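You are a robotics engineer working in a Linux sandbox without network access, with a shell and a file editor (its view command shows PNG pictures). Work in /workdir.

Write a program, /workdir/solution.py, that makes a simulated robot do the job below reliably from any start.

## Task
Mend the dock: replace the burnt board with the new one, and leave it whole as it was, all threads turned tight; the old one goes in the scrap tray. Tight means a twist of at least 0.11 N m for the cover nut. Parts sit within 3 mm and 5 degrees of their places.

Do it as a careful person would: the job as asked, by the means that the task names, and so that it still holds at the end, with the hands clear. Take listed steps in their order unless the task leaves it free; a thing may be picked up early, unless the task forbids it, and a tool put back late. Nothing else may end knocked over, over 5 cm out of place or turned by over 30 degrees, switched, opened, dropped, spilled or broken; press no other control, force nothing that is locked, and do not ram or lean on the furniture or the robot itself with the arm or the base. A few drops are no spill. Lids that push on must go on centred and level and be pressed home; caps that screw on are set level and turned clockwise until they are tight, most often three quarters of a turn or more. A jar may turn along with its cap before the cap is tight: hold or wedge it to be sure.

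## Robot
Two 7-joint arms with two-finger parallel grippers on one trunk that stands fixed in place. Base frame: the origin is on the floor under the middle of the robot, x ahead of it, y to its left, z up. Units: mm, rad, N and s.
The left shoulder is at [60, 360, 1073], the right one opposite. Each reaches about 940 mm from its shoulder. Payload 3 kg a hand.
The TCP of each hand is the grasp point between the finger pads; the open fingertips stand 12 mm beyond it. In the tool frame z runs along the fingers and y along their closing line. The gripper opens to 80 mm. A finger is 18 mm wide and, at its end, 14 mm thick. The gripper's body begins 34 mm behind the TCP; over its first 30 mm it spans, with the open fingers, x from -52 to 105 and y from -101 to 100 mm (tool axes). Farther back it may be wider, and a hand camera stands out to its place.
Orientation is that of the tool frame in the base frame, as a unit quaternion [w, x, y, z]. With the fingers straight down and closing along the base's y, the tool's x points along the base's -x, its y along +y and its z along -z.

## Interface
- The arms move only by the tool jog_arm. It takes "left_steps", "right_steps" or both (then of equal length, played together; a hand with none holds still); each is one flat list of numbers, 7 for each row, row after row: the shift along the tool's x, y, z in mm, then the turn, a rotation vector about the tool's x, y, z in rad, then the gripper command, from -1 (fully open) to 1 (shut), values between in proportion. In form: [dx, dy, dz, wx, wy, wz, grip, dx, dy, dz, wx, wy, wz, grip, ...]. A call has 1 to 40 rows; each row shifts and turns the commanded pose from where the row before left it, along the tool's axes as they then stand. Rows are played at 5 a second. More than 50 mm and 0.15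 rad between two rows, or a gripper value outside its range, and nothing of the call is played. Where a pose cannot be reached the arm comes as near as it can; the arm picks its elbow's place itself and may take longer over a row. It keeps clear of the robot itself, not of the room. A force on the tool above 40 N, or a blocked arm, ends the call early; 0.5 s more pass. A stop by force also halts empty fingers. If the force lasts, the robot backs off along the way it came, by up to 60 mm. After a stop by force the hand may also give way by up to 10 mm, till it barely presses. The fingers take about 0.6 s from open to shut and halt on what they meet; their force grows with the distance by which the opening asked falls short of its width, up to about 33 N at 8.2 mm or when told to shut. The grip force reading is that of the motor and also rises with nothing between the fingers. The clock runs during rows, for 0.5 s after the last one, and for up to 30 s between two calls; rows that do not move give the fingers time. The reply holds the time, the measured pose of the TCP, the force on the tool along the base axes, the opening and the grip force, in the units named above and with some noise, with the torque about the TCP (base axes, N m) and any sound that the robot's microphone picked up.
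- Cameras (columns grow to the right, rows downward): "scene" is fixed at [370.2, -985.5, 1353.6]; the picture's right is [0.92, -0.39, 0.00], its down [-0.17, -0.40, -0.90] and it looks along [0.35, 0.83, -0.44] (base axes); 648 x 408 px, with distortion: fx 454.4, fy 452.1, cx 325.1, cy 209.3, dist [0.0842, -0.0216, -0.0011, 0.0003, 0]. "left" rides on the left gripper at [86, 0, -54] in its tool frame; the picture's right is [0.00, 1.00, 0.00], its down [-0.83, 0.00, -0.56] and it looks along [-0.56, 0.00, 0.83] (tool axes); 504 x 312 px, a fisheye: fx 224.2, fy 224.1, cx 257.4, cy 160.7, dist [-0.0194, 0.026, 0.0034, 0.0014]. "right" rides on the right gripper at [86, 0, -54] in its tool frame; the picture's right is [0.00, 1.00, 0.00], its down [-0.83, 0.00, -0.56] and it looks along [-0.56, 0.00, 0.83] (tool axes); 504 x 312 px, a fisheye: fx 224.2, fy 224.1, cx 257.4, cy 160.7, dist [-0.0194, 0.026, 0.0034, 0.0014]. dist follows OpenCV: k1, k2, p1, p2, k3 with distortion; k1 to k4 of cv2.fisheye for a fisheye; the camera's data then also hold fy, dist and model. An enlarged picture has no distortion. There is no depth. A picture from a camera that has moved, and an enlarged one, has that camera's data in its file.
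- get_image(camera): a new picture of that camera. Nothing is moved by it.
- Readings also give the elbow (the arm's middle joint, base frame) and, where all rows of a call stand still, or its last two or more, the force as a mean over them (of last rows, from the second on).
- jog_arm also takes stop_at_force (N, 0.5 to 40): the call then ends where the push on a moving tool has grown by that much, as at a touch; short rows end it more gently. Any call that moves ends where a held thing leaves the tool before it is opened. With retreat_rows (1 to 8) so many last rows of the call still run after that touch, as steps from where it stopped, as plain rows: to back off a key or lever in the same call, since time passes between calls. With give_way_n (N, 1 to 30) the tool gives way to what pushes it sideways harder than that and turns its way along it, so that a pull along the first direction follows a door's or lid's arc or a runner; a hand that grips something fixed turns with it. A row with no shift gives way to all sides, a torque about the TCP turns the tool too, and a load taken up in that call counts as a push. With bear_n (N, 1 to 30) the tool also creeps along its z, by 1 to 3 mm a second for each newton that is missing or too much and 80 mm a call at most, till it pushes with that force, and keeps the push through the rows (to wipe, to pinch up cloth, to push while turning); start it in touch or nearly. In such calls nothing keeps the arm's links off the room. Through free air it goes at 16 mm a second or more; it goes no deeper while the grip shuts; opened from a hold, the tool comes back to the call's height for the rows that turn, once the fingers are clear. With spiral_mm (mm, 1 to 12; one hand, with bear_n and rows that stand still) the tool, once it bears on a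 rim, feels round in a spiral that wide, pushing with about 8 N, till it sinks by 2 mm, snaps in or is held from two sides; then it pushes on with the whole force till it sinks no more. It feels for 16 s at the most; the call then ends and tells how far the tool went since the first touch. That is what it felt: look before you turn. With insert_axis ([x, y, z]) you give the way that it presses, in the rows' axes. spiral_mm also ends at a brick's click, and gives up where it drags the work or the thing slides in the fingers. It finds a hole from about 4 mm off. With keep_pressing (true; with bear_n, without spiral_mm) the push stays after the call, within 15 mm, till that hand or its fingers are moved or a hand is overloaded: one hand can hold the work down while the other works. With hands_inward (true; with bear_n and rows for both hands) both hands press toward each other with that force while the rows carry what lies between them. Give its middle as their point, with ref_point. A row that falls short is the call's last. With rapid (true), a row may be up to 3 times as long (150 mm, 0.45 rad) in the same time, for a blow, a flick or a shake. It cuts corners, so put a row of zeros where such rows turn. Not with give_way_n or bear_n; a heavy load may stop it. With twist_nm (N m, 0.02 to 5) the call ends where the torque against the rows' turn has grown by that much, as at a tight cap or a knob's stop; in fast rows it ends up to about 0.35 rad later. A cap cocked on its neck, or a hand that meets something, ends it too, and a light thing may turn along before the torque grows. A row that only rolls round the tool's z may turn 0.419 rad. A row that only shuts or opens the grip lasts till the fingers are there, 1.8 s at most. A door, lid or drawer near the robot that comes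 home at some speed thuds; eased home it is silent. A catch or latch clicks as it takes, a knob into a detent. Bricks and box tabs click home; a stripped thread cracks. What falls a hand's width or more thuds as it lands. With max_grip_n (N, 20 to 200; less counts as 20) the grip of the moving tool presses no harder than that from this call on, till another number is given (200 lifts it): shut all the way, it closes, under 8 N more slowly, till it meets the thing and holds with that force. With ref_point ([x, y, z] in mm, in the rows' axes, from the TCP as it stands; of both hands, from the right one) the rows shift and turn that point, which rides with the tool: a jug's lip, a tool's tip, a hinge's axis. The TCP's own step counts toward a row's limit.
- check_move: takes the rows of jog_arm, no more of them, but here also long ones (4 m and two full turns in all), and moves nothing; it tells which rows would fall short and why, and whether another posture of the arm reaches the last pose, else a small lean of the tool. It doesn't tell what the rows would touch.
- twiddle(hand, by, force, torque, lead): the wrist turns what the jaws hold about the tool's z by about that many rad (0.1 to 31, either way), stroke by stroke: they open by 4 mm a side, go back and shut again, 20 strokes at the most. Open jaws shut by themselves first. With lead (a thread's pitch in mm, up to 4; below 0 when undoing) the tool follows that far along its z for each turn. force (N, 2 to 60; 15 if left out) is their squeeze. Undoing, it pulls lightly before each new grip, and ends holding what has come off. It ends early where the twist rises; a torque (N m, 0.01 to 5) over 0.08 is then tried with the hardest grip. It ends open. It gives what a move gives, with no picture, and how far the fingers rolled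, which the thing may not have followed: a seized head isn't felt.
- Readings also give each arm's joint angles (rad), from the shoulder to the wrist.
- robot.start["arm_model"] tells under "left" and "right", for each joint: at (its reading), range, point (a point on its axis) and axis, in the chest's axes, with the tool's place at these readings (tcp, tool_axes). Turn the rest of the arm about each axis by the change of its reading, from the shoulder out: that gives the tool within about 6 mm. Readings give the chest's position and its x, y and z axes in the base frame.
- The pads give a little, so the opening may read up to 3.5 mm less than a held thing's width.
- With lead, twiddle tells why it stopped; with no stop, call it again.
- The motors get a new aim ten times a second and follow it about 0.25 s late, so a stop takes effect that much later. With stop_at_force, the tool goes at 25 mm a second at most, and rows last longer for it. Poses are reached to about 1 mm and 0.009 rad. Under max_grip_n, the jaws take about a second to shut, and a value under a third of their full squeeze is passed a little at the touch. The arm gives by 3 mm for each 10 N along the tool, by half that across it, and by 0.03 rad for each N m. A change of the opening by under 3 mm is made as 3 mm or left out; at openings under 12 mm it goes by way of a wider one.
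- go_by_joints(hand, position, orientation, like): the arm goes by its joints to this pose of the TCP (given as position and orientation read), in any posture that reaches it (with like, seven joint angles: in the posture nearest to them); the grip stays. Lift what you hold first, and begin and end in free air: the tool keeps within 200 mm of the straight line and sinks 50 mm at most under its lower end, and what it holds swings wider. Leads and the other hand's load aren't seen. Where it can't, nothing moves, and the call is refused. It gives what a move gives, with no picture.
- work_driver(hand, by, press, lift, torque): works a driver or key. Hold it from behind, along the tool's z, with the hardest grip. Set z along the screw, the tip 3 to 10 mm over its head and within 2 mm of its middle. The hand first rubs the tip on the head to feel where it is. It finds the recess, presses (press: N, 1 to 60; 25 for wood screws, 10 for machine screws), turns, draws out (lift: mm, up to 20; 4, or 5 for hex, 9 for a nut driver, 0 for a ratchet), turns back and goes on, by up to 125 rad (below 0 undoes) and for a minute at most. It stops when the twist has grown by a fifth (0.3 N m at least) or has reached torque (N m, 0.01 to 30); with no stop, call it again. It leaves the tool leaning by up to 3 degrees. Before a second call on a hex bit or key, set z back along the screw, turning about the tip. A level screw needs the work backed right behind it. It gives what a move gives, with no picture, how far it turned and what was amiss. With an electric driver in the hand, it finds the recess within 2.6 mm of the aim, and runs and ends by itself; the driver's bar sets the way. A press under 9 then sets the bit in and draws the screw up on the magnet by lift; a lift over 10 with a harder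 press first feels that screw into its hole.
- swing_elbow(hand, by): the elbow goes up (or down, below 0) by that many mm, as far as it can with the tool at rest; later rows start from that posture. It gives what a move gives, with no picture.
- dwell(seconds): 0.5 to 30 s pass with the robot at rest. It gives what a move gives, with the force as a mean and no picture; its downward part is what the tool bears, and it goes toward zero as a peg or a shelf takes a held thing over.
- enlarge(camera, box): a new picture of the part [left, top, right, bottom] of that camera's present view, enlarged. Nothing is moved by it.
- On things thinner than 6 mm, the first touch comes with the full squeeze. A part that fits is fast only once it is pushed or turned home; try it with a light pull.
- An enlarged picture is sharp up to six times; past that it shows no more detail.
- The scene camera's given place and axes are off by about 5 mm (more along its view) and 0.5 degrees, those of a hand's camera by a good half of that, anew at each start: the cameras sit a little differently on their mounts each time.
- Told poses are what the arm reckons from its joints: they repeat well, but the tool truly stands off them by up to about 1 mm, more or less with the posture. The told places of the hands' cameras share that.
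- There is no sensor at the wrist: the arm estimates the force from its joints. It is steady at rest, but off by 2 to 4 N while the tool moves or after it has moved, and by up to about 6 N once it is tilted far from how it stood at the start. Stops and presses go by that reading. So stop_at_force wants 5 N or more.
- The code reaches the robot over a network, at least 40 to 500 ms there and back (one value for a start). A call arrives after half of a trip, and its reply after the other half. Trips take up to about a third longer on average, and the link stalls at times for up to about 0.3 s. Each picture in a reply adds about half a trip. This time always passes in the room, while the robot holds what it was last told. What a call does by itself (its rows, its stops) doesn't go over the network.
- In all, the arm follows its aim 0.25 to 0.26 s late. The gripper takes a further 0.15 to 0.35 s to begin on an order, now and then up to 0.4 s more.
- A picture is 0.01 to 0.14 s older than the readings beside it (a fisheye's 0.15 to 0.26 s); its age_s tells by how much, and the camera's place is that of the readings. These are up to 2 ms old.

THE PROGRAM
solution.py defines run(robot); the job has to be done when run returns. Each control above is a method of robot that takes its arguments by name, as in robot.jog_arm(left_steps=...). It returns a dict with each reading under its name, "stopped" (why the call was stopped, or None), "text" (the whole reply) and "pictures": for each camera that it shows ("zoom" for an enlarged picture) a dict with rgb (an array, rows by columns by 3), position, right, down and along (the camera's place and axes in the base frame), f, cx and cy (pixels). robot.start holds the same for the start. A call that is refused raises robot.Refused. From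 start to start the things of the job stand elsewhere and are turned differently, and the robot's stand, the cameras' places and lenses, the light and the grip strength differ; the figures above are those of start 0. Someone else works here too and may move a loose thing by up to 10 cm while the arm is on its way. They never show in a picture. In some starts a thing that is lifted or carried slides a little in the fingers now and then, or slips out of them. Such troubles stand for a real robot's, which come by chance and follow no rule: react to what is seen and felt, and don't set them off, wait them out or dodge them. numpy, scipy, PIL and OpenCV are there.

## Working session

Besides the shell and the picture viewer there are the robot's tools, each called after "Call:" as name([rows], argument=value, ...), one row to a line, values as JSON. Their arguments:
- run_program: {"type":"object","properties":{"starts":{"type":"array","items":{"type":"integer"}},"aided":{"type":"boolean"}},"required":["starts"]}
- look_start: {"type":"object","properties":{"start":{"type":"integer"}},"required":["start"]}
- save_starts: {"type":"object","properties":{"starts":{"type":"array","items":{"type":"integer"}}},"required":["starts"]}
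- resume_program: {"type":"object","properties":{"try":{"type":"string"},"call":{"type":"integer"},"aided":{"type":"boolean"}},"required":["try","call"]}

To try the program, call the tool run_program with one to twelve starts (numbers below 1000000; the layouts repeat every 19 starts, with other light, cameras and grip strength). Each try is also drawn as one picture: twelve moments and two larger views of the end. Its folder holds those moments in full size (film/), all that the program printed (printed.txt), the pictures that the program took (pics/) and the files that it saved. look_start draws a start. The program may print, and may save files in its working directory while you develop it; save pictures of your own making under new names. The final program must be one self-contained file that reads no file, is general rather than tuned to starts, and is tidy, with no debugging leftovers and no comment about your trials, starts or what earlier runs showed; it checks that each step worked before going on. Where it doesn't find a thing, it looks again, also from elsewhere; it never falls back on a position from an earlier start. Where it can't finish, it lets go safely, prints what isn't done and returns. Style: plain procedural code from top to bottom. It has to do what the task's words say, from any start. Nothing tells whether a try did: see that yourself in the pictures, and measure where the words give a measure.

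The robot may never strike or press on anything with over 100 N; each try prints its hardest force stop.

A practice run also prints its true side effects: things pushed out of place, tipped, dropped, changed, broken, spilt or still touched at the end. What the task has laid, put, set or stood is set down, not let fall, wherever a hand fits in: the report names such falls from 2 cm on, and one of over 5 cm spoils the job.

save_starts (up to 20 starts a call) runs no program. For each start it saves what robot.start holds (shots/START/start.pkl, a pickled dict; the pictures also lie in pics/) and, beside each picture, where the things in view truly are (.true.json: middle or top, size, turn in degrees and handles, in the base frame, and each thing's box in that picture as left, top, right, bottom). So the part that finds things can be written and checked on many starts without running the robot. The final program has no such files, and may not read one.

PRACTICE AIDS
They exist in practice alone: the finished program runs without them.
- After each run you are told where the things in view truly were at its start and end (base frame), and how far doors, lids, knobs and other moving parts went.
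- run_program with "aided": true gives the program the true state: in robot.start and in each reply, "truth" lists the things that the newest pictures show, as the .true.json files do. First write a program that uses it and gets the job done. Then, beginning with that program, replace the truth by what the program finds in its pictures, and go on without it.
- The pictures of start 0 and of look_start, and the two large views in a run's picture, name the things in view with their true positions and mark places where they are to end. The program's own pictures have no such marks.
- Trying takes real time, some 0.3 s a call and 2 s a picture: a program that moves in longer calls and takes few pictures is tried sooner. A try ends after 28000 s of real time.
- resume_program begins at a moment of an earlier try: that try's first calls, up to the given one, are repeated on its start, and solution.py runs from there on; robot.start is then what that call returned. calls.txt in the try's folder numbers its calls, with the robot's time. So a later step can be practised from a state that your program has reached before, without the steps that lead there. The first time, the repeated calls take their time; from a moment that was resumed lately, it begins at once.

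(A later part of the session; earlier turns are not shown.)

```bash
cd /workdir; cat src/c_vision.py
```

```text
# ---------------------------------------------------------------- pictures

# Ranges of log(G / R), log(G / B) and brightness for each colour, once the cast is taken out.
COLOURS = dict(
    mat=(0.36, 1.10, -0.13, 0.15, 25, 255), wood=(-0.24, 0.06, 0.14, 0.48, 70, 260),
    cover=(0.16, 0.85, 0.20, 0.85, 15, 170), pcb=(0.35, 2.50, 0.20, 1.10, 15, 220),
    yellow=(-0.60, 0.00, 0.85, 3.50, 40, 260), gold=(-0.75, -0.05, 0.40, 2.50, 45, 260),
    brown=(-0.90, -0.08, 0.14, 1.00, 12, 150), red=(-3.00, -0.65, -0.30, 0.60, 30, 260),
    blue=(-0.10, 1.00, -1.80, -0.30, 25, 220), white=(-0.15, 0.15, -0.10, 0.20, 70, 260),
    grey=(-0.15, 0.15, -0.12, 0.14, 55, 260), black=(-0.26, 0.18, -0.20, 0.26, -20, 80))
MAT_TINT = np.array([0.54, 0.03])


def tint_of(rgb):
    logs = np.log(rgb + 4)
    return logs[..., 1:2] - logs[..., ::2]


def colour_cast(rgb):
    """The camera's colour cast, read off the teal mat."""
    rgb = cv2.blur(rgb.astype(np.float32), (5, 5))
    tints, middle = tint_of(rgb)[rgb[..., 1] > 60], MAT_TINT
    for radius in (0.2, 0.12, 0.08):
        near = tints[np.linalg.norm(tints - middle, axis=1) < radius]
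        if len(near) < 500:
            return np.zeros(2)
        middle = np.median(near, axis=0)
    return middle - MAT_TINT


def likeness(view, colour, scale, blur=0.0):
    """A map, 0 to 1, of how much each pixel looks like the colour; scale is in pixels to the mm."""
    if colour.startswith("no "):
        return 1 - likeness(view, colour[3:], scale, blur)
    key = (colour, round(scale, 1), round(blur, 1))
    if key not in view["maps"]:
        if colour in COLOURS:
            like = 1.0
            for value, low, high, soft in zip(view["channels"], COLOURS[colour][::2], COLOURS[colour][1::2],
                                              (0.12, 0.12, 20)):
                like = like * np.clip(0.5 + np.minimum(value - low, high - value) / soft, 0, 1)
        else:
            level = np.log(view["channels"][2] + 8)
            contrast = level - cv2.GaussianBlur(level, (0, 0), 2.5 * scale)
            like = np.clip(contrast / (0.15 if colour == "light" else -0.25), 0, 1)
        like = like.astype(np.float32)
        view["maps"][key] = cv2.GaussianBlur(like, (0, 0), blur) if blur else like
    return view["maps"][key]


def camera_pose(view):
    return view["told"] @ view["mount"]


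def to_pixels(view, points):
    camera = camera_pose(view)
    local = (points - camera[:3, 3]) @ camera[:3, :3]
    if view["fisheye"] is None:
        flat = local[..., :2] / np.maximum(local[..., 2:], 1.0)
    else:
        radius = np.linalg.norm(local[..., :2], axis=-1, keepdims=True) + 1e-9
        angle = np.arctan2(radius, local[..., 2:])
        flat = local[..., :2] / radius * angle * np.polyval([*view["fisheye"][::-1], 1], angle ** 2)
    return flat * view["focus"] + view["centre"]


def sample(image, pixels):
    pixels = pixels.astype(np.float32)
    grid = pixels.reshape(-1, pixels.shape[-2], 2) if pixels.ndim > 1 else pixels.reshape(1, 1, 2)
    values = cv2.remap(image, grid, None, cv2.INTER_LINEAR, borderMode=cv2.BORDER_CONSTANT)
    return values.reshape(pixels.shape[:-1] + image.shape[2:])


def pixel_scale(view, point):
    """Pixels to the mm at this point."""
    steps = to_pixels(view, point + np.eye(3)) - to_pixels(view, point)
    return float(np.sqrt((steps ** 2).sum() / 2))


def hide(view, corners):
    """Mark what a convex solid with these corners hides."""
    between = np.linspace(0, 1, 5)[:, None, None, None]
    pixels = to_pixels(view, (corners[:, None] * between + corners[None] * (1 - between)).reshape(-1, 3))
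    hull = cv2.convexHull(np.clip(pixels, -2e4, 2e4).astype(np.int32))
    seen = view["seen"].copy()
    cv2.fillConvexPoly(seen, hull, 0)
    cv2.polylines(seen, [hull], True, 0, 5)
    return dict(view, seen=seen)


def told_pose(picture):
    pose = pose_at(picture["position"])
    pose[:3, :3] = Rotation.from_matrix(np.c_[picture["right"], picture["down"], picture["along"]]).as_matrix()
    return pose


def lens_of(picture):
    return dict(focus=np.array([picture["f"], picture.get("fy", picture["f"])]),
                centre=np.array([picture["cx"], picture["cy"]]),
                fisheye=list(picture["dist"]) if picture.get("model") == "fisheye" else None)


def make_view(picture, hand, opening, mount, cast):
    """A picture with its camera, its colour channels and a mask of what the hand does not hide."""
    smooth = cv2.GaussianBlur(np.asarray(picture["rgb"], np.float32), (0, 0), 0.8)
    tint = tint_of(smooth) - np.float32(cast)
    view = dict(lens_of(picture), told=told_pose(picture), mount=mount, maps={}, root=np.sqrt(smooth + 4),
                channels=(tint[..., 0], tint[..., 1], smooth.max(axis=2)), seen=np.zeros(smooth.shape[:2], np.float32))
    view["seen"][2:-2, 2:-2] = 1
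    if view["fisheye"] is not None:
        rows, columns = np.indices(view["seen"].shape)
        view["seen"] *= np.hypot(columns - view["centre"][0], rows - view["centre"][1]) < 1.08 * view["focus"][0]
    solids = [[[x, y, z] for x in (-22, 30) for y in (-100, 100) for z in (34, 50)]]
    for side in (-1, 1):
        solids.append([[x, side * (opening / 2 + y), z] for x in (-9.5, 9.5) for y in (0, 15) for z in (-12.5, 12)])
        solids.append([[x, side * (opening / 2 + y), z] for x in (-11, 11)
                       for y, z in ((4, 10), (17, 4), (8, 36), (42, 36))])
    for solid in solids:
        view = hide(view, carry_points(hand, solid))
    return view


# ---------------------------------------------------------------- fitting models to pictures

def first_hits(model, eye, points):
    """For the ray from the eye through each point: the first prism met, and where (1 = at the point)."""
    rays = points - eye
    nearest, which = np.full(len(points), np.inf), np.full(len(points), -1)
    for index, solid in enumerate(model):
        planes = solid["planes"]
        rate = rays @ planes[:, :3].T + 1e-12
        crossing = (planes[:, 3] - planes[:, :3] @ eye) / rate
        enter = np.where(rate < 0, crossing, -np.inf).max(axis=1)
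        leave = np.where(rate > 0, crossing, np.inf).min(axis=1)
        met = (enter < leave) & (enter < nearest)
        nearest[met], which[met] = enter[met], index
    return which, nearest


def colours_at(model, eye, points):
    return np.array([str(solid["colour"]) for solid in model] + ["None"])[first_hits(model, eye, points)[0]]


def silhouettes(model, eye, most):
    """Points on the coloured solids' outlines: place, tangent, way out, way in to the middle, and which solid."""
    rows = []
    for index, solid in enumerate(model):
        if solid["weight"]:
            facing = (solid["planes"][:, :3] @ eye > solid["planes"][:, 3])[solid["faces"]]
            on = np.flatnonzero(facing[:, 0] != facing[:, 1])
            on = on[::len(on) // most + 1]
            rows.append(np.c_[solid["points"][on], solid["tangents"][on],
                              solid["points"][on] - solid["corners"].mean(axis=0), np.full(len(on), index)])
    points, tangents, spokes, owners = np.split(np.concatenate(rows), [3, 6, 9], axis=1)
    outward = unit(np.cross(tangents, points - eye))
    depths = (spokes * outward).sum(axis=1, keepdims=True)
    return points, tangents, outward * np.sign(depths), np.abs(depths), owners[:, 0].astype(int)


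def patch_samples(model, eye, gap):
    """By colour: points that should show it (weight over 0) and points around that should not."""
    points, _, outward, depths, owners = silhouettes(model, eye, 50)
    deep = (depths[:, 0] > 7) & (np.arange(len(points)) % 2 == 0)
    inner = np.r_[points - outward * np.minimum(gap, depths), (points - outward * depths / 2)[deep]]
    colours, weights = (np.array([solid[key] for solid in model]) for key in ("colour", "weight"))
    rows = []
    for points, owners, sign in ((inner, np.r_[owners, owners[deep]], 1), (points + outward * gap, owners, -1)):
        keep = (colours_at(model, eye, points) == colours[owners]) == (sign > 0)
        points, owners = points[keep], owners[keep]
        rows.append(np.c_[points, sign * weights[owners] / np.bincount(owners, minlength=1)[owners], owners])
    rows = np.concatenate(rows)
    colours = colours[rows[:, 4].astype(int)]
    return {colour: rows[colours == colour, :4] for colour in dict.fromkeys(colours)}


def edge_samples(model, eye):
    """Visible points where a solid's colour ends: place, tangent, way out and colour."""
    points, tangents, outward, _, owners = silhouettes(model, eye, 500)
    colours = np.array([str(solid["colour"]) for solid in model])[owners]
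    visible = first_hits(model, eye, points)[1] > 1 - 0.6 / np.linalg.norm(points - eye, axis=1)
    visible &= colours_at(model, eye, points + 0.5 * outward) != colours
    return points[visible], tangents[visible], outward[visible], colours[visible]


def eye_in(view, pose):
    return (inverse(pose) @ camera_pose(view))[:3, 3]


def sweep(views, model, around, span, yaws, keep):
    """The best level poses of a model within span of a point, at that point's height."""
    step = 2.0
    samples = patch_samples(model, np.array([0, 0, 1e4]), 3.0)
    inner = int(span / step)
    margin = int(max(np.linalg.norm(rows[:, :2], axis=1).max() for rows in samples.values()) / step) + 2
    axis = np.arange(-inner - margin, inner + margin + 1) * step
    grid = np.stack(np.meshgrid(axis, axis, [0.0], indexing="ij"), -1)[:, :, 0] + around
    scales, size = [pixel_scale(view, np.array(around, float)) for view in views], 2 * inner + 1
    turns = np.array([pose_at([0, 0, 0], yaw)[:2, :2].T for yaw in yaws])
    scores = np.zeros((len(yaws), size, size), np.float32)
    for colour, rows in samples.items():
        likes = [likeness(view, colour, scale, 0.7 * scale) * view["seen"] + 0.25 * (1 - view["seen"])
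                 for view, scale in zip(views, scales)]
        heights = np.round(rows[:, 2] / 2) * 2
        for height in np.unique(heights):
            layer = sum(sample(like, to_pixels(view, grid + [0, 0, height])) for view, like in zip(views, likes))
            part = rows[heights == height]
            for score, cells in zip(scores, np.round(part[:, :2] @ turns / step).astype(int) + margin):
                for (i, j), weight in zip(cells, np.float32(part[:, 3])):
                    score += weight * layer[i:i + size, j:j + size]
    poses = []
    for _ in range(keep):
        k, i, j = np.unravel_index(scores.argmax(), scores.shape)
        if scores[k, i, j] <= 0:
            break
        poses.append(pose_at(grid[i + margin, j + margin], yaws[k]))
        scores[np.abs(wrap(np.array(yaws) - yaws[k])) < 35, max(0, i - 5):i + 6, max(0, j - 5):j + 6] = 0
    return poses


def patch_scores(view, samples, poses, blur):
    """How well the colours match at each of the poses: 1 at best, 0 on a plain ground."""
    scale = pixel_scale(view, poses[0, :3, 3])
    total, weight = np.zeros(len(poses)), 0.0
    for colour, rows in samples.items():
        pixels = to_pixels(view, rows[:, :3] @ poses[:, :3, :3].transpose(0, 2, 1) + poses[:, None, :3, 3])
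        seen = sample(view["seen"], pixels[0]) > 0.99
        like = sample(likeness(view, colour, scale, blur * scale), pixels)
        shares = np.abs(rows[:, 3]) * seen
        inside, outside = shares * (rows[:, 3] > 0), shares * (rows[:, 3] < 0)
        total = total + like @ inside - like @ outside * inside.sum() / max(outside.sum(), 1e-6)
        weight += inside.sum()
    whole = sum(rows[rows[:, 3] > 0, 3].sum() for rows in samples.values())
    return total / max(weight, 0.3 * whole, 1e-6)


def nudged(pose, steps):
    """The pose after shifts and turns (x, y, z, then about x, y, z) in its own axes; one for each row."""
    change = np.tile(np.eye(4), (len(steps), 1, 1))
    change[:, :3, :3] = Rotation.from_rotvec(steps[:, 3:], degrees=True).as_matrix()
    change[:, :3, 3] = steps[:, :3]
    return pose @ change


def settle(views, model, pose, spread):
    """Search around a pose, by the given spread, for the best match of the colours."""
    random = np.random.default_rng(0)
    spread, best = np.array(spread, float), np.zeros(6)
    cover = np.diag(spread ** 2)
    if len(views) == 1 and min(spread[:2]) > 1:
        sight = eye_in(views[0], pose)
        along = np.r_[sight / max(abs(sight[2]), 0.4 * np.linalg.norm(sight)) * spread[2], 0, 0, 0]
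        cover += np.outer(along, along) - np.diag([0, 0, spread[2] ** 2, 0, 0, 0])
    for gap, blur, rounds in ((2.5, 1.2, 5), (1.2, 0.5, 7)):
        samples = [patch_samples(model, eye_in(view, nudged(pose, best[None])[0]), gap) for view in views]
        for _ in range(rounds):
            steps = np.r_[[best], random.multivariate_normal(best, cover, 400)]
            poses = nudged(pose, steps)
            scores = np.mean([patch_scores(view, patches, poses, blur) for view, patches in zip(views, samples)], axis=0)
            order = np.argsort(-scores + 0.002 * ((steps / spread) ** 2).sum(axis=1))[:30]
            offsets = steps[order] - best
            cover = 0.2 * cover + 0.8 * offsets.T @ offsets / len(offsets)
            best = steps[order[:10]].mean(axis=0)
    return nudged(pose, best[None])[0]


def match_edges(view, model, pose, reach):
    """For each model edge point in view, the place of the picture's edge within reach of it."""
    points, tangents, outward, colours = edge_samples(model, eye_in(view, pose))
    pixels, along, out = (to_pixels(view, carry_points(pose, points + step)) for step in (0, tangents, outward))
    along -= pixels
    normals = unit(along[:, ::-1] * [1, -1])
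    normals *= np.sign(((out - pixels) * normals).sum(axis=1))[:, None]
    scale = pixel_scale(view, pose[:3, 3])
    side, half = int(np.clip(1.2 * scale, 4, 12)), int(max(2 * reach * scale, 4))
    offsets = np.arange(-half - side, half + side + 1) * 0.5
    taps = (pixels[:, None] + offsets[:, None] * normals[:, None]
            + np.array([-0.4, 0, 0.4])[:, None, None, None] * along[:, None])
    profile = sample(view["root"], taps).mean(axis=0)
    like = np.zeros(profile.shape[:2])
    for colour in set(colours):
        like[colours == colour] = sample(likeness(view, colour, scale), taps[:, colours == colour]).mean(axis=0)
    change = np.linalg.norm(profile[:, side + 2:2 - side] - profile[:, side - 2:-side - 2], axis=2)
    gate = like[:, :-2 * side] - like[:, 2 * side:]
    offsets = offsets[side:-side]
    strength = change * np.clip(gate + 0.15, 0.02, 0.7) * (1 - 0.5 * (offsets / offsets[-1]) ** 2)
    rows, peak = np.arange(len(points)), strength[:, 1:-1].argmax(axis=1) + 1
    before, here, after = (change[rows, peak + k] for k in (-1, 0, 1))
    shift = offsets[peak] + 0.5 * np.clip((after - before) / np.maximum(4 * here - 2 * before - 2 * after, 1e-6), -1, 1)
    trust = np.clip(here / 0.5, 0, 1) * np.clip(gate[rows, peak] * 2 + 0.3, 0, 1)
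    seen = sample(view["seen"], taps[1, :, side:-side]).min(axis=1) > 0.99
    return dict(view=view, scale=scale, points=points[seen], normals=normals[seen], trust=trust[seen],
                places=(pixels + normals * shift[:, None])[seen], share=seen.mean())


def edge_errors(matches, pose):
    errors = []
    for match in matches:
        pixels = to_pixels(match["view"], carry_points(pose, match["points"]))
        errors.append(((pixels - match["places"]) * match["normals"]).sum(axis=1) / match["scale"])
    return np.concatenate(errors)


def offset_between(pose, other):
    """The shifts and turns that lead from one pose to another, in the first one's axes."""
    change = inverse(pose) @ other
    return np.r_[change[:3, 3], Rotation.from_matrix(change[:3, :3]).as_rotvec(degrees=True)]


def refine(views, model, pose, spread, prior=None):
    """Fit a pose to the edges in the views. Gives it with the share of the visible edges that agree."""
    prior = pose if prior is None else prior
    steps, stiffness = offset_between(prior, pose), np.array(spread, float) ** -2
    for reach in (2.0, 1.2, 0.8):
        matches = [match_edges(view, model, pose, reach) for view in views]
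        trust = np.concatenate([match["trust"] for match in matches])
        if len(trust) < 6:
            return pose, 0.0
        pixel = 1 / min(match["scale"] for match in matches)
        for _ in range(4):
            errors = edge_errors(matches, pose)
            slopes = np.array([edge_errors(matches, near) - errors
                               for near in nudged(prior, steps + 0.01 * np.eye(6))]).T / 0.01
            weights = trust / (1 + (errors / max(reach / 4, pixel / 2)) ** 2) * 2000 / len(trust)
            steps = steps - np.linalg.solve(slopes.T * weights @ slopes + np.diag(stiffness),
                                            slopes.T @ (weights * errors) + steps * stiffness)
            pose = nudged(prior, steps[None])[0]
    agree = trust * (np.abs(edge_errors(matches, pose)) < max(0.4, pixel))
    return pose, agree.mean() * min(1.0, max(match["share"] for match in matches) / 0.3)


def solve_mount(cameras, poses):
    """The camera's true mount and the pose of one level thing, from its fits in several views."""
    prior = pose_at(poses[0][:3, 3], yaw_of(poses[0]))

    def unpack(values):
        return nudged(prior, values[None, :6])[0], nudged(np.eye(4), values[None, 6:])[0]

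    def misfits(values):
        thing, mount = unpack(values)
        return np.array([offset_between(thing, camera @ mount @ inverse(camera) @ pose)
                         for camera, pose in zip(cameras, poses)])

    def weighed(values):
        return np.r_[(misfits(values) / [0.3, 0.3, 0.3, 0.25, 0.25, 0.08]).ravel(),
                     values / [30, 30, 30, 0.1, 0.1, 10, 4, 4, 5, 0.4, 0.4, 0.4]]

    values = least_squares(weighed, np.zeros(12), loss="soft_l1", f_scale=2.0).x
    return *unpack(values), np.abs(misfits(values)[:, :3]).max()


def colour_match(views, model, pose):
    return np.mean([patch_scores(view, patch_samples(model, eye_in(view, pose), 1.5), pose[None], 0.3) for view in views])


def fit_from(views, model, guess, spread, prior=None, prior_spread=None):
    """Colours first, then edges. Gives the pose and a score: about 0.8 for the real thing, under 0.4 for others.

    The shield's holes and the cover's contacts repeat, so these two are also tried one pitch to each side.
    """
    start = settle(views, model, guess, spread)
    prior = guess if prior is None else prior
    prior_spread = 2.0 * np.array(spread) if prior_spread is None else prior_spread
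    hops = [(0, 0)] + [(1, 0), (-1, 0), (0, 1), (0, -1)] * (model is SHIELD or model is COVER)
    best = None
    for _ in range(3):
        starts = [start @ pose_at([HOLE_PITCH * i, HOLE_PITCH * j, 0]) for i, j in hops]
        choice = np.argmax([colour_match(views, model, pose) for pose in starts])
        if best is not None and choice == 0:
            break
        start, agreement = refine(views, model, starts[choice], prior_spread, prior)
        best = start, np.sqrt(agreement * max(0.0, colour_match(views, model, start)))
    return best


def poses_by_holes(views):
    """The shield's pose from each enlarged view that shows its whole grid of holes."""
    poses = []
    for view in views:
        if view["fisheye"] is None:
            level = np.log(view["channels"][2] + 8)
            ground = cv2.morphologyEx(level, cv2.MORPH_CLOSE, np.ones((21, 21), np.uint8))
            settings = cv2.SimpleBlobDetector_Params()
            settings.minArea, settings.minDistBetweenBlobs, settings.minConvexity = 5, 4, 0.85
            found, centres = cv2.findCirclesGrid(np.uint8(255 * np.exp(level - ground)), (7, 5),
                                                 blobDetector=cv2.SimpleBlobDetector_create(settings))
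            if found:
                rays = (centres.reshape(-1, 2) - view["centre"]) / view["focus"]
                _, turn, shift = cv2.solvePnP(HOLES * [1, 1, 0], rays, np.eye(3), None, flags=cv2.SOLVEPNP_IPPE)
                pose = camera_pose(view) @ turned(np.degrees(turn[:, 0]), shift[:, 0])
                poses.append(pose @ turned([180 * (pose[2, 2] < 0), 0, 0]) @ pose_at([0, 0, -HOLES[0, 2]]))
    return poses
```

```bash
cd /workdir; cat src/d_robot.py
```

```text
# ---------------------------------------------------------------- the arms
# A hand's pose is its tool frame turned upright: z points up the fingers and the camera looks along x.

FLIP = np.diag([-1.0, 1.0, -1.0, 1.0])
SIDES = {"left": 1, "right": -1}
FINGERTIP, FINGER_HALF_WIDTH, FINGER_THICKNESS, BODY_HEIGHT = 12.0, 9.0, 14.0, 34.0
BODY_BACK, BODY_FRONT, BODY_SIDE = -105.0, 52.0, 101.0
BODY_CORNERS = np.array([[x, side * y, z] for side in (-1, 1)
                         for x, y, z in ((-105, 45, 52), (-32, 101, 34), (32, 101, 34), (52, 101, 44))])
WRIST_HEIGHT, WRIST_OFFSET, ARM_LENGTH, ROLL_RANGE = 207.0, 88.0, 719.0, 164.0
TOUCH_FORCE = 9.0

state = {}      # the robot, its last readings, the hand at work and where the work area ends
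hands = {}      # by hand: commanded pose, grip, load and camera
places = {}     # by thing: its last known pose
shapes = {}     # by thing: the way that it lies
seats = {}      # by part: its place in the housing's frame
lost = set()    # the parts that have to be searched for


class Setback(Exception):
    """A step went wrong in a way that another attempt may mend."""


class Stuck(Exception):
    """The job cannot be finished."""


def call(control, **arguments):
    reply = getattr(state["robot"], control)(**arguments)
    state["readings"].update(reply)
    return reply


def hand_pose(hand):
    pose = pose_at(state["readings"][hand + "_position"])
    pose[:3, :3] = Rotation.from_quat(np.roll(state["readings"][hand + "_orientation"], -1)).as_matrix()
    return pose @ FLIP


def jaw_width(hand):
    return state["readings"][hand + "_width"]


def reach_left(hand, pose):
    """How many mm more the arm could stretch at this pose."""
    wrist = pose[:3, 3] + WRIST_HEIGHT * pose[:3, 2] - hands[hand]["shoulder"]
    return ARM_LENGTH - np.hypot(np.hypot(*wrist[:2]) - WRIST_OFFSET, wrist[2])


def middle_yaw(hand, pose):
    """The hand's yaw at the middle of the wrist's roll."""
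    x, y, _ = pose[:3, 3] - hands[hand]["shoulder"]
    return np.degrees(np.arctan2(y, x)) - 45 * SIDES[hand]


def roll_left(hand, pose):
    return ROLL_RANGE - abs(wrap(yaw_of(pose) - middle_yaw(hand, pose)))


def room_left(pose):
    """How far the hand's body is inside the work area's right end."""
    return carry_points(pose, BODY_CORNERS)[:, 1].min() - state["right end"]


def within_reach(hand, pose, spare=3.0):
    """The pose, drawn into the work area and toward the shoulder as far as the arm's length asks."""
    pose = pose_at([0, max(0.0, -room_left(pose)), 0]) @ pose
    for _ in range(300):
        if reach_left(hand, pose) >= spare:
            break
        pose = pose_at(2 * unit((hands[hand]["shoulder"] - pose[:3, 3]) * [1, 1, 0])) @ pose
    return pose


def poses_between(hand, start, goal, step):
    """A straight way that turns the wrist the way round that it can go."""
    yaws = [middle_yaw(hand, pose) + wrap(yaw_of(pose) - middle_yaw(hand, pose)) for pose in (start, goal)]
    leans = [offset_between(levelled(pose), pose)[3:] for pose in (start, goal)]
    turn = abs(yaws[1] - yaws[0]) + 1.5 * np.linalg.norm(leans[1] - leans[0])
    count = int(np.ceil(max(np.linalg.norm(goal[:3, 3] - start[:3, 3]) / step, turn / 7.5, 1e-6)))
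    return [pose_at(start[:3, 3] * (1 - t) + goal[:3, 3] * t, yaws[0] * (1 - t) + yaws[1] * t)
            @ turned(leans[0] * (1 - t) + leans[1] * t) for t in np.arange(1, count + 1) / count]


def go(hand, *goals, step=40.0, guarded=False):
    """Move through the goals and come to rest. Gives whether the way was free; a lost load is a setback."""
    own, rows = hands[hand], []
    for goal in goals:
        for pose in poses_between(hand, own["aim"], goal, step):
            offset = offset_between(own["aim"] @ FLIP, pose @ FLIP)
            rows.append([*offset[:3], *np.radians(offset[3:]), own["grip"]])
            own["aim"] = pose
    rows += [[0.0] * 6 + [own["grip"]]] * 3
    options = dict(stop_at_force=TOUCH_FORCE) if guarded else {}
    stopped = ""
    while rows and not stopped:
        steps, rows = [float(value) for row in rows[:40] for value in row], rows[40:]
        stopped = call("jog_arm", **{hand + "_steps": steps}, **options)["stopped"] or ""
    miss = offset_between(own["aim"], hand_pose(hand))
    arrived = not stopped and np.linalg.norm(miss[:3]) < 3 and np.linalg.norm(miss[3:]) < 2
    own["aim"] = nudged(own["aim"], miss[None] * (0.4 if arrived else 1.0))[0]
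    if own["load"] and (jaw_width(hand) < own["width"] - 4 or "left the tool" in stopped):
        name = own["load"]
        let_go(hand)
        places[name] = pose_at([*places[name][:2, 3], mat_height()], yaw_of(places[name]))
        lost.add(name)
        raise Setback(f"the {name} slipped out of the fingers")
    return arrived


def set_jaws(hand, opening):
    grip = 1 - opening / 40
    if abs(grip - hands[hand]["grip"]) > 0.01:
        hands[hand]["grip"] = grip
        call("jog_arm", **{hand + "_steps": [0.0] * 6 + [grip]})


def let_go(hand):
    """Open the fingers and draw the hand up and back."""
    own = hands[hand]
    places[own["load"]], own["load"] = hand_pose(hand) @ own["hold"], None
    set_jaws(hand, own["opening"])
    go(hand, within_reach(hand, raised(own["aim"] @ pose_at([0, 0, 15]), 15)), step=10.0)


def lower(hand, goal, beyond=0.0, slow=5.0):
    """Feel the way down to the goal, and that much beyond. Gives the height over the goal at the end."""
    for _ in range(2):
        start = hand_pose(hand)[2, 3] - goal[2, 3]
        if start < slow + 3 or go(hand, raised(goal, slow), step=4.0, guarded=True):
            go(hand, raised(goal, -beyond), step=1.5, guarded=True)
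        height = hand_pose(hand)[2, 3] - goal[2, 3]
        if height < 1.5 or start - height < 1.0:
            break
    return height


def lift(hand, height):
    goal = raised(hands[hand]["aim"], height)
    if not any(go(hand, goal, step=3.0, guarded=True) for _ in range(3)):
        raise Setback(f"the {hands[hand]['load']} did not come free")


def align(hand, goal, tolerance=0.4):
    """Go to the goal, and again until the hand stands that close to it sideways."""
    for _ in range(4):
        go(hand, goal, step=5.0, guarded=True)
        if apart(hand_pose(hand), goal) < tolerance:
            break


# ---------------------------------------------------------------- keeping clear

def mat_height():
    return places["housing"][2, 3]


def corners_at(name, pose=None):
    return carry_points(places[name] if pose is None else pose, shapes[name]["corners"])


def known_points(but=None):
    """Points on the edges of all things known."""
    return np.concatenate([carry_points(pose, shapes[name]["points"]) for name, pose in places.items() if name != but])


def under_body(x, y, margin):
    return (x > BODY_BACK - margin) & (x < BODY_FRONT + margin) & (np.abs(y) < BODY_SIDE + margin)


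def headroom(pose, points, opening, load, margin):
    """How far the hand's body, and its fingers with their load, are above the given points."""
    x, y, z = carry_points(inverse(pose), points).T
    fingers = (np.abs(x) < FINGER_HALF_WIDTH + margin) & (np.abs(y) < opening / 2 + FINGER_THICKNESS + margin)
    gaps = [BODY_HEIGHT - z[under_body(x, y, margin)], -FINGERTIP - z[fingers]]
    if load is not None:
        least, most = load.min(axis=0), load.max(axis=0)
        gaps.append(least[2] - z[(x > least[0] - margin) & (x < most[0] + margin)
                                 & (y > least[1] - margin) & (y < most[1] + margin)])
    return np.min(np.concatenate(gaps), initial=np.inf)


def can_work(hand, pose, points, opening):
    """Whether the arm reaches this pose with the hand's body and its open fingers clear of the points."""
    if reach_left(hand, pose) < 7 or roll_left(hand, pose) < 8 or room_left(pose) < 0:
        return False
    x, y, z = carry_points(inverse(pose), points).T
    out = np.abs(y) - opening / 2
    fingers = ((np.abs(x) < FINGER_HALF_WIDTH + 1) & (z > -FINGERTIP - 1)
               & (out > -1) & (out < FINGER_THICKNESS + 1 + np.maximum(z - 6, 0)))
    return not (fingers | under_body(x, y, 3) & (z > BODY_HEIGHT - 3)).any()


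def travel(hand, goal):
    """Rise, cross over and come to stand at or above the goal, no higher than the things on the way ask."""
    own, load = hands[hand], None
    step, margin, gap, floor = 20.0, 14.0, 12.0, mat_height() + 45
    if own["load"]:
        step, margin, gap = 12.0, 6.0, 10.0 if own["width"] > 18 else 6.0
        load = corners_at(own["load"], own["hold"])
    way = [own["aim"]] + poses_between(hand, own["aim"], goal, step)
    points, heights = known_points(own["load"]), []
    for share, pose in zip(np.linspace(0, 1, len(way)), way):
        if own["load"]:
            floor = pose[2, 3] + mat_height() + 6 + gap - carry_points(pose, load)[:, 2].min()
        elif share < 1:
            floor = max(pose[2, 3], mat_height() + (85 if apart(way[0], goal) > 25 else 45))
        else:
            floor = mat_height() + 45
        heights.append(max(floor, pose[2, 3] + gap - headroom(pose, points, jaw_width(hand), load, margin),
                           goal[2, 3] if apart(pose, goal) < 30 else 0))
    heights = [max(heights[max(0, k - 1):k + 2]) for k in range(len(way))] + [heights[-1]]
    way = [within_reach(hand, raised(pose, height - pose[2, 3])) for pose, height in zip(way + [goal], heights)]
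    if not go(hand, *way, step=15.0 if own["load"] else 40.0) and not go(hand, way[-1], guarded=True):
        raise Setback(f"the {hand} hand did not get through")


def parking(hand):
    return pose_at(hands[hand]["shoulder"] + [390, 140 * SIDES[hand], 130])


def park(hand):
    """Up, back toward the trunk and out to the side."""
    rest, now = parking(hand), hands[hand]["aim"]
    up = within_reach(hand, raised(now, max(0.0, rest[2, 3] - 200 - now[2, 3])))
    go(hand, up, pose_at([rest[0, 3], up[1, 3], rest[2, 3]]), rest)


def use(hand):
    """Make this the hand at work, with the other out of its way and its camera calibrated."""
    if state["working"] != hand:
        park(state["working"])
        state["working"] = hand
        rest = parking(hand)
        go(hand, pose_at([rest[0, 3], places["housing"][1, 3], rest[2, 3]]))
    if not hands[hand]["calibrated"]:
        calibrate(hand)
    return hand


def best_hand(pose):
    """The hand at work if it reaches well above the pose with ease, else the one that reaches it better."""
    pose = raised(levelled(pose), 40)
    if reach_left(state["working"], pose) >= 20:
        return state["working"]
    return max(hands, key=lambda hand: reach_left(hand, pose))
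```

```bash
cd /workdir; cat src/e_look.py
```

```text
# ---------------------------------------------------------------- finding things

SURE, CLEAR = 0.5, 0.8      # the scores from which a fit counts as the thing, and needs no second try
BENCH_GUESS = 850.0


def look(hand, corners=None):
    """A picture from the hand's camera; enlarged around the corners, if given."""
    own = hands[hand]
    picture = None
    if corners is not None:
        lens = dict(own["lens"], told=hand_pose(hand) @ own["camera"], mount=own["mount"])
        pixels = to_pixels(lens, corners)
        least, most = np.clip(pixels.min(axis=0) - 12, 0, own["size"]), np.clip(pixels.max(axis=0) + 12, 0, own["size"])
        if (most - least).min() > 20:
            middle, half = (least + most) / 2, np.maximum((most - least) / 2, 42)
            window = np.r_[np.maximum(middle - half, 0), np.minimum(middle + half, own["size"])]
            picture = call("enlarge", camera=hand, box=[int(value) for value in window])["pictures"]["zoom"]
    if picture is None:
        picture = call("get_image", camera=hand)["pictures"][hand]
    return make_view(picture, hand_pose(hand), jaw_width(hand), own["mount"], own["cast"])


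def look_past_load(hand, corners=None):
    own, view = hands[hand], look(hand, corners)
    for solid in shapes[own["load"]]["solid"]:
        view = hide(view, carry_points(hand_pose(hand) @ own["hold"], solid["corners"] * 1.03))
    return view


def look_closely(hand, corners, yaws, height=38.0):
    """Enlarged pictures of the corners, taken from that height above them at each of the yaws."""
    point, views = [*corners[:, :2].mean(axis=0), corners[:, 2].max() + height], []
    for yaw in yaws:
        travel(hand, within_reach(hand, pose_at(point, yaw), 5.0))
        views.append(look(hand, corners))
    return views


def two_sides(hand, pose, last=None):
    """Two yaws at right angles that the wrist can take over this pose, ending with the last if that is given."""
    middle = middle_yaw(hand, pose)
    yaw = middle + np.clip(wrap((yaw_of(hands[hand]["aim"]) if last is None else last) - middle), -150, 150)
    other = yaw - 90 * np.sign(yaw - middle + 1e-6)
    return (yaw, other) if last is None else (other, yaw)


def overview(hand, point, yaw=0.0):
    """A wide picture of the bench around a point."""
    stand = pose_at([*point[:2], mat_height() + 190], yaw) @ pose_at([-70, 0, 0])
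    set_jaws(hand, 80)
    travel(hand, within_reach(hand, stand, 20.0))
    return look(hand)


def fit_shape(views, shape, guess, height_spread=4.0, slant=None):
    slant = slant or shape["slant"]
    spread = [3, 3, height_spread, slant, slant, 3 if shape["period"] else 0.01]
    return fit_from(views, shape["model"], guess, spread, guess if tilt_of(guess) > 4 else levelled(guess))


def candidates(views, shape, around, span, heights):
    """Poses at which the colours suggest this shape, with how well they match, the likeliest first."""
    found, yaws = [], np.arange(0, shape["period"] or 1, 5.0 if np.ptp(shape["corners"]) > 30 else 15.0)
    for height in heights:
        for pose in sweep(views, shape["rough"], [*around[:2], height], span, yaws, 4):
            found.append((colour_match(views, shape["rough"], pose), pose))
    kept = []
    for match, pose in sorted(found, key=lambda item: -item[0]):
        if match > 0.2 and all(np.abs(offset_between(pose, other)).max() > 12 for _, other in kept):
            kept.append((match, pose))
    return kept


def nearest_turn(name, pose):
    """Of the turns that look alike, the one nearest to the last known."""
    change = wrap(yaw_of(pose) - yaw_of(places.get(name, pose)))
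    return pose @ pose_at([0, 0, 0], 180 * (shapes[name]["period"] == 180 and abs(change) > 90))


def recognise(views, name, guess):
    """The thing's pose if the views show it at or near the guess, else None."""
    best = fit_shape(views, shapes[name], guess)
    if best[1] < CLEAR:
        for _, pose in candidates(views, shapes[name], guess[:3, 3], 30, [guess[2, 3]])[:3]:
            pose, score = fit_shape(views, shapes[name], pose)
            best = max(best, (pose, score - 0.05), key=lambda fit: fit[1])
    return nearest_turn(name, best[0]) if best[1] >= SURE else None


def identify(views, name, around, heights):
    """The best fit near a point among all the ways in which the thing can lie: score, shape and pose."""
    twins = [pose for other, pose in places.items() if other != name and SHAPES[other] is SHAPES[name]]
    best = 0.0, SHAPES[name][0], None
    for shape in SHAPES[name]:
        guesses = poses_by_holes(views) if shape["model"] is SHIELD else []
        guesses += [pose for _, pose in candidates(views, shape, around, 36, heights)[:3]]
        for slant in (shape["slant"], 12.0)[:1 + ("grip" in shape)]:
            for guess in guesses:
                if best[0] >= CLEAR and (best[1] is shape or best[1]["period"] and not best[1]["doubt"]):
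                    break
                pose, score = fit_shape(views, shape, guess, 5.0, slant)
                if (score - shape["doubt"] > best[0] - best[1]["doubt"] + 0.02 * (slant > shape["slant"])
                        and tilt_of(pose) < 40 and all(apart(pose, twin) > 10 for twin in twins)):
                    best = score, shape, pose
    return best


def space_around(name, point):
    """The corners of a box that holds the thing, however it lies near the point."""
    half = np.abs(SHAPES[name][0]["corners"][:, :2]).max() + 20
    tallest = max(shape["corners"][:, 2].max() for shape in SHAPES[name])
    return point + corners_of([box(0, 0, 2 * half, 2 * half, -5, tallest + 5)])


def search(hand, name, around):
    """Look for a thing from several places, farther afield each time, and note where and how it lies."""
    dock, loose = places["housing"][:3, 3], "grip" in SHAPES[name][0]
    far, near = (mat_height() + np.array(steps if loose else [0]) for steps in ([-3, 12, 36], [-8, 0, 8, 16, 27, 39]))
    sideways = -90.0 * SIDES[hand]
    for point, yaw, span in ((around, 0, 140), (around, sideways, 140), (around + [90, 0, 0], 0, 200),
                             (dock, 0, 300), (dock + [0, 250, 0], 0, 300), (dock + [60, -100, 0], sideways, 300)):
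        view = overview(hand, point, yaw)
        hints = sorted((hint for shape in SHAPES[name] for hint in candidates([view], shape, point, span, far)),
                       key=lambda hint: np.linalg.norm(hint[1][:2, 3] - around[:2]) / 1000 - hint[0])
        spots, fits = [dock] * (name == "shield"), []
        for _, pose in hints:
            if len(spots) < 5 and all(np.linalg.norm(pose[:2, 3] - spot[:2]) > 25 for spot in spots):
                spots.append(pose[:3, 3])
        for spot in spots:
            fits.append(identify([look(hand, space_around(name, spot))], name, spot, far))
            if fits[-1][0] >= CLEAR and not fits[-1][1]["doubt"]:
                break
        fits = sorted((fit for fit in fits if fit[0] > SURE - 0.15), key=lambda fit: fit[1]["doubt"] - fit[0])
        for score, shape, pose in fits[:3]:
            if loose and not (score >= CLEAR and shape["period"] and not shape["doubt"]):
                space = space_around(name, pose[:3, 3])
                views = look_closely(hand, space, two_sides(hand, pose), max(30.0, np.ptp(space[:, 0]) / 2))
                score, shape, pose = identify(views, name, pose[:3, 3], near)
            if score >= SURE + shape["doubt"] / 2:
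                shapes[name] = shape
                note_place(name, nearest_turn(name, pose))
                lost.discard(name)
                return
    raise Stuck(f"the {name} was not found")


def locate(hand, name, yaw=None):
    """Measure a thing from close by, a small one from two sides, searching for it if it is not where it was."""
    for _ in range(6):
        guess, corners = places[name], corners_at(name)
        if np.ptp(shapes[name]["corners"]) < 30:
            yaws = two_sides(hand, guess, yaw)
        else:
            turns = [yaw_of(guess), yaw_of(guess) + 180] if yaw is None else [yaw]
            yaws = [max(turns, key=lambda angle: min(40, roll_left(hand, pose_at(guess[:3, 3], angle))))]
        pose = recognise(look_closely(hand, corners, yaws, 42.0 if len(yaws) == 1 else 32.0), name, guess)
        if pose is None:
            search(hand, name, guess[:3, 3])
            continue
        note_place(name, pose)
        if apart(pose, guess) < 4 and abs(wrap(yaw_of(pose) - yaw_of(guess))) < 5:
            return pose
    raise Stuck(f"the {name} could not be measured")


def note_place(name, pose):
    """Note a thing's pose; what is in the dock moves with the housing."""
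    if name == "housing":
        pose = levelled(pose)
        for part in [part for part in seats if is_seated(part, 3.0)]:
            places[part] = pose @ inverse(places[name]) @ places[part]
    places[name] = pose


def seat_of(name):
    return places["housing"] @ seats[name]


def is_upright(name):
    return shapes[name] is SHAPES[name][0]


def is_seated(name, slack=1.0):
    period = shapes[name]["period"]
    shift = carry_points(inverse(seat_of(name)), places[name][:3, 3])
    twist = wrap(yaw_of(places[name]) - yaw_of(seat_of(name)), period) if period else 0.0
    return (name not in lost and is_upright(name) and np.hypot(*shift[:2]) < 2.0 * slack and abs(shift[2]) < 2.0 * slack
            and tilt_of(places[name]) < 2.5 * slack and abs(twist) < 3 * slack)


def is_aside(name):
    x, y, _ = carry_points(inverse(places["housing"]), corners_at(name)).T
    return name not in lost and (x.min() > 68 or x.max() < -68 or y.min() > 48 or y.max() < -48)


def locate_dock():
    """Measure the dock, by its cover while that is on, else by its rim. Gives the hand that did it."""
    hand = use(best_hand(places["housing"]))
    if is_seated("cover", 3.0):
        before = places["cover"]
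        housing = locate(hand, "cover") @ inverse(before) @ places["housing"]
        places["cover"] = before
        note_place("housing", housing)
    elif is_aside("cover"):
        locate(hand, "housing")
    return hand


def measure_hold(hand):
    """Measure how the load sits in the fingers, which fix all but its slide and its swing between them."""
    own = hands[hand]
    name, pose = own["load"], hand_pose(hand)
    view = look(hand, corners_at(name, pose @ own["hold"]))
    if shapes[name]["period"]:
        spreads = [2, 0.3, 2, 0.3, 2, 0.3], [6, 0.3, 6, 0.3, 12, 0.3]
        loose = [10, 0.6, 10, 0.5, 20, 0.5]
    else:
        spreads = [0.2, 0.2, 2, 0.05, 0.05, 0.01], [0.2, 0.2, 5, 0.05, 0.05, 0.01]
        loose = [0.05, 0.05, 6, 0.05, 0.05, 0.01]
    best = None, SURE - 0.1
    for spread in spreads:
        best = max(best, fit_from([view], shapes[name]["model"], pose @ own["hold"], spread, None, loose),
                   key=lambda fit: fit[1])
        if best[1] > SURE + 0.15:
            break
    if best[0] is None:
        raise Setback(f"the {name} was not seen in the fingers")
    own["hold"] = inverse(pose) @ best[0]
    if np.linalg.norm(offset_between(own["first hold"], own["hold"]) * [1 / 8, 0, 1 / 9, 0, 1 / 5, 0]) > 1:
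        raise Setback(f"the {name} has slid too far in the fingers")


def confirm(hand, model, pose, corners):
    """With the load in hand, measure again something level whose height is known; None if it is not there."""
    spread = [1.5, 1.5, 0.05, 0.02, 0.02, 0.01 if model is STUD else 1.0]
    found, score = fit_from([look_past_load(hand, corners)], model, pose, spread)
    return found if score > SURE - 0.12 and apart(found, pose) < 4 else None


def find_dock(hand):
    """Find the closed dock from high up and note where its parts must be."""
    rest, cover = parking(hand), shapes["cover"]
    for bench in BENCH_GUESS + np.array([0, -40, 40, -80, 80]):
        for lookout in ([30, -400, -40], [130, -250, -40], [130, -480, -10]):
            stand = pose_at(rest[:3, 3] + lookout)
            go(hand, stand)
            for _, guess in candidates([look(hand)], cover, stand[:3, 3] + [200, 0, 0], 300,
                                       [bench + MAT_THICKNESS + RIM_HEIGHT])[:5]:
                pose, score = fit_shape([look(hand, corners_at("cover", guess))], cover, guess, 10.0)
                if tilt_of(pose) < 4 and score > SURE + 0.1:
                    places["housing"] = pose_at(pose[:3, 3] - [0, 0, RIM_HEIGHT], wrap(yaw_of(pose) + 90, 180) - 90)
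                    seats.update({"cover": pose_at([0, 0, RIM_HEIGHT]), "shield": pose_at([0, 0, 4.8]),
                                  "burnt board": pose_at([0, 0, 10]), "left nut": pose_at([-STUD_X, 0, COVER_TOP]),
                                  "right nut": pose_at([STUD_X, 0, COVER_TOP])})
                    places.update({name: seat_of(name) for name in seats})
                    return
    raise Stuck("the dock was not found")


def calibrate(hand):
    """Find the camera's true mount by looking at the dock while the wrist rolls."""
    own = hands[hand]
    name = "housing" if is_aside("cover") else "cover"
    set_jaws(hand, 80)
    for _ in range(4):
        cameras, poses = [], []
        stand = within_reach(hand, raised(places["housing"], 98), 25.0)
        for roll in (0, 100, 50, -50, -100):
            travel(hand, pose_at(stand[:3, 3], middle_yaw(hand, stand) + roll))
            view = look(hand, corners_at(name))
            pose = recognise([view], name, places[name])
            if pose is not None:
                cameras.append(view["told"])
                poses.append(pose)
        if len(poses) >= 3:
            pose, mount, misfit = solve_mount(cameras, poses)
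            if misfit < 1.5:
                break
        else:
            before = places[name]
            search(hand, name, before[:3, 3])
            pose = places[name]
            places["cover"] = before if name == "cover" else places["cover"]
        note_place("housing", pose_at([*pose[:2, 3], mat_height()], yaw_of(pose)))
    else:
        raise Stuck(f"the {hand} camera could not be calibrated")
    housing = raised(pose, -RIM_HEIGHT if name == "cover" else 0)
    rise = mat_height() - housing[2, 3] if any(other["calibrated"] for other in hands.values()) else 0.0
    own.update(mount=mount, calibrated=True)
    raise_camera(hand, rise)
    note_place("housing", raised(housing, rise))


def raise_camera(hand, rise):
    own = hands[hand]
    own["mount"] = inverse(own["camera"]) @ raised(own["camera"] @ own["mount"], rise)


def feel_height():
    """Touch the cover with the fingertips, which settles how high the camera sits on the hand."""
    for _ in range(3):
        hand = locate_dock()
        set_jaws(hand, 70)
        touch = raised(places["housing"], COVER_TOP + FINGERTIP)
        if abs(wrap(yaw_of(touch) - yaw_of(hand_pose(hand)))) > 90:
            touch = touch @ pose_at([0, 0, 0], 180)
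        go(hand, raised(touch, 35))
        rise = lower(hand, raised(touch, -14), slow=26.0) - 14
        go(hand, raised(touch, 45))
        if abs(rise) < 12:
            raise_camera(hand, rise)
            note_place("housing", raised(places["housing"], rise))
            return
    raise Stuck("the cover was not felt where it was seen")


# ---------------------------------------------------------------- free places

CELL = 3.0


def map_ground(hand):
    """A grid over the work area: its points, which of them are bare, and which of those are on the mat."""
    dock = places["housing"][:3, 3]
    grid = np.stack(np.meshgrid(np.arange(-240, 150, CELL), np.arange(-240, 600, CELL), [0.0], indexing="ij"), -1)
    grid = grid[:, :, 0] + dock
    mat, wood = np.zeros((2,) + grid.shape[:2], np.uint8)
    for offset in (0, 280):
        view = overview(hand, dock + [-20, offset, 0])
        for ground, colour, depth in ((mat, "mat", 0), (wood, "wood", MAT_THICKNESS)):
            ground |= sample(likeness(view, colour, 1.0) * view["seen"], to_pixels(view, grid - [0, 0, depth])) > 0.5
    near = np.ones((5, 5), np.uint8)
    ground = dict(grid=grid, mat=np.float32(mat), bare=mat | wood | (cv2.dilate(mat, near) & cv2.dilate(wood, near)))
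    for name in places:
        occupy(ground, corners_at(name))
    return ground


def occupy(ground, corners):
    cells = (corners[:, 1::-1] - ground["grid"][0, 0, 1::-1]) / CELL
    cv2.fillConvexPoly(ground["bare"], cv2.convexHull(np.round(cells).astype(np.int32)), 0)


def free_spots(ground, half, yaws):
    """Poses at which a rectangle of these half sides lies on bare mat or bench, the handiest first."""
    grid, axis = ground["grid"], np.arange(-48, 49) * CELL
    room = cv2.distanceTransform(np.pad(ground["bare"], 1), cv2.DIST_L2, 5)[1:-1, 1:-1] * CELL
    cells = np.stack(np.meshgrid(axis, axis, [0.0], indexing="ij"), -1)[:, :, 0]
    spots = []
    for rank, yaw in enumerate(yaws):
        area = (np.abs(carry_points(pose_at([0, 0, 0], -yaw), cells)[..., :2]) <= np.add(half, 1)).all(axis=-1)
        margin = cv2.erode(room, area.astype(np.uint8), borderValue=0)
        on_mat = cv2.filter2D(ground["mat"], -1, np.float32(area / area.sum()))
        cost = (np.linalg.norm(grid[..., :2] - places["housing"][:2, 3], axis=-1) - 6 * np.minimum(margin, 20)
                + 40 * rank + 400 * ((on_mat > 0.005) & (on_mat < 0.995)) + 800 * ((on_mat > 0.005) & (on_mat < 0.62)))
        for i, j in 2 * np.argwhere(margin[::2, ::2] >= 3):
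            spots.append((cost[i, j], grid[i, j] - [0, 0, MAT_THICKNESS * (on_mat[i, j] < 0.005)], yaw))
    return (pose_at(point, yaw) for _, point, yaw in sorted(spots, key=lambda spot: spot[0]))
```

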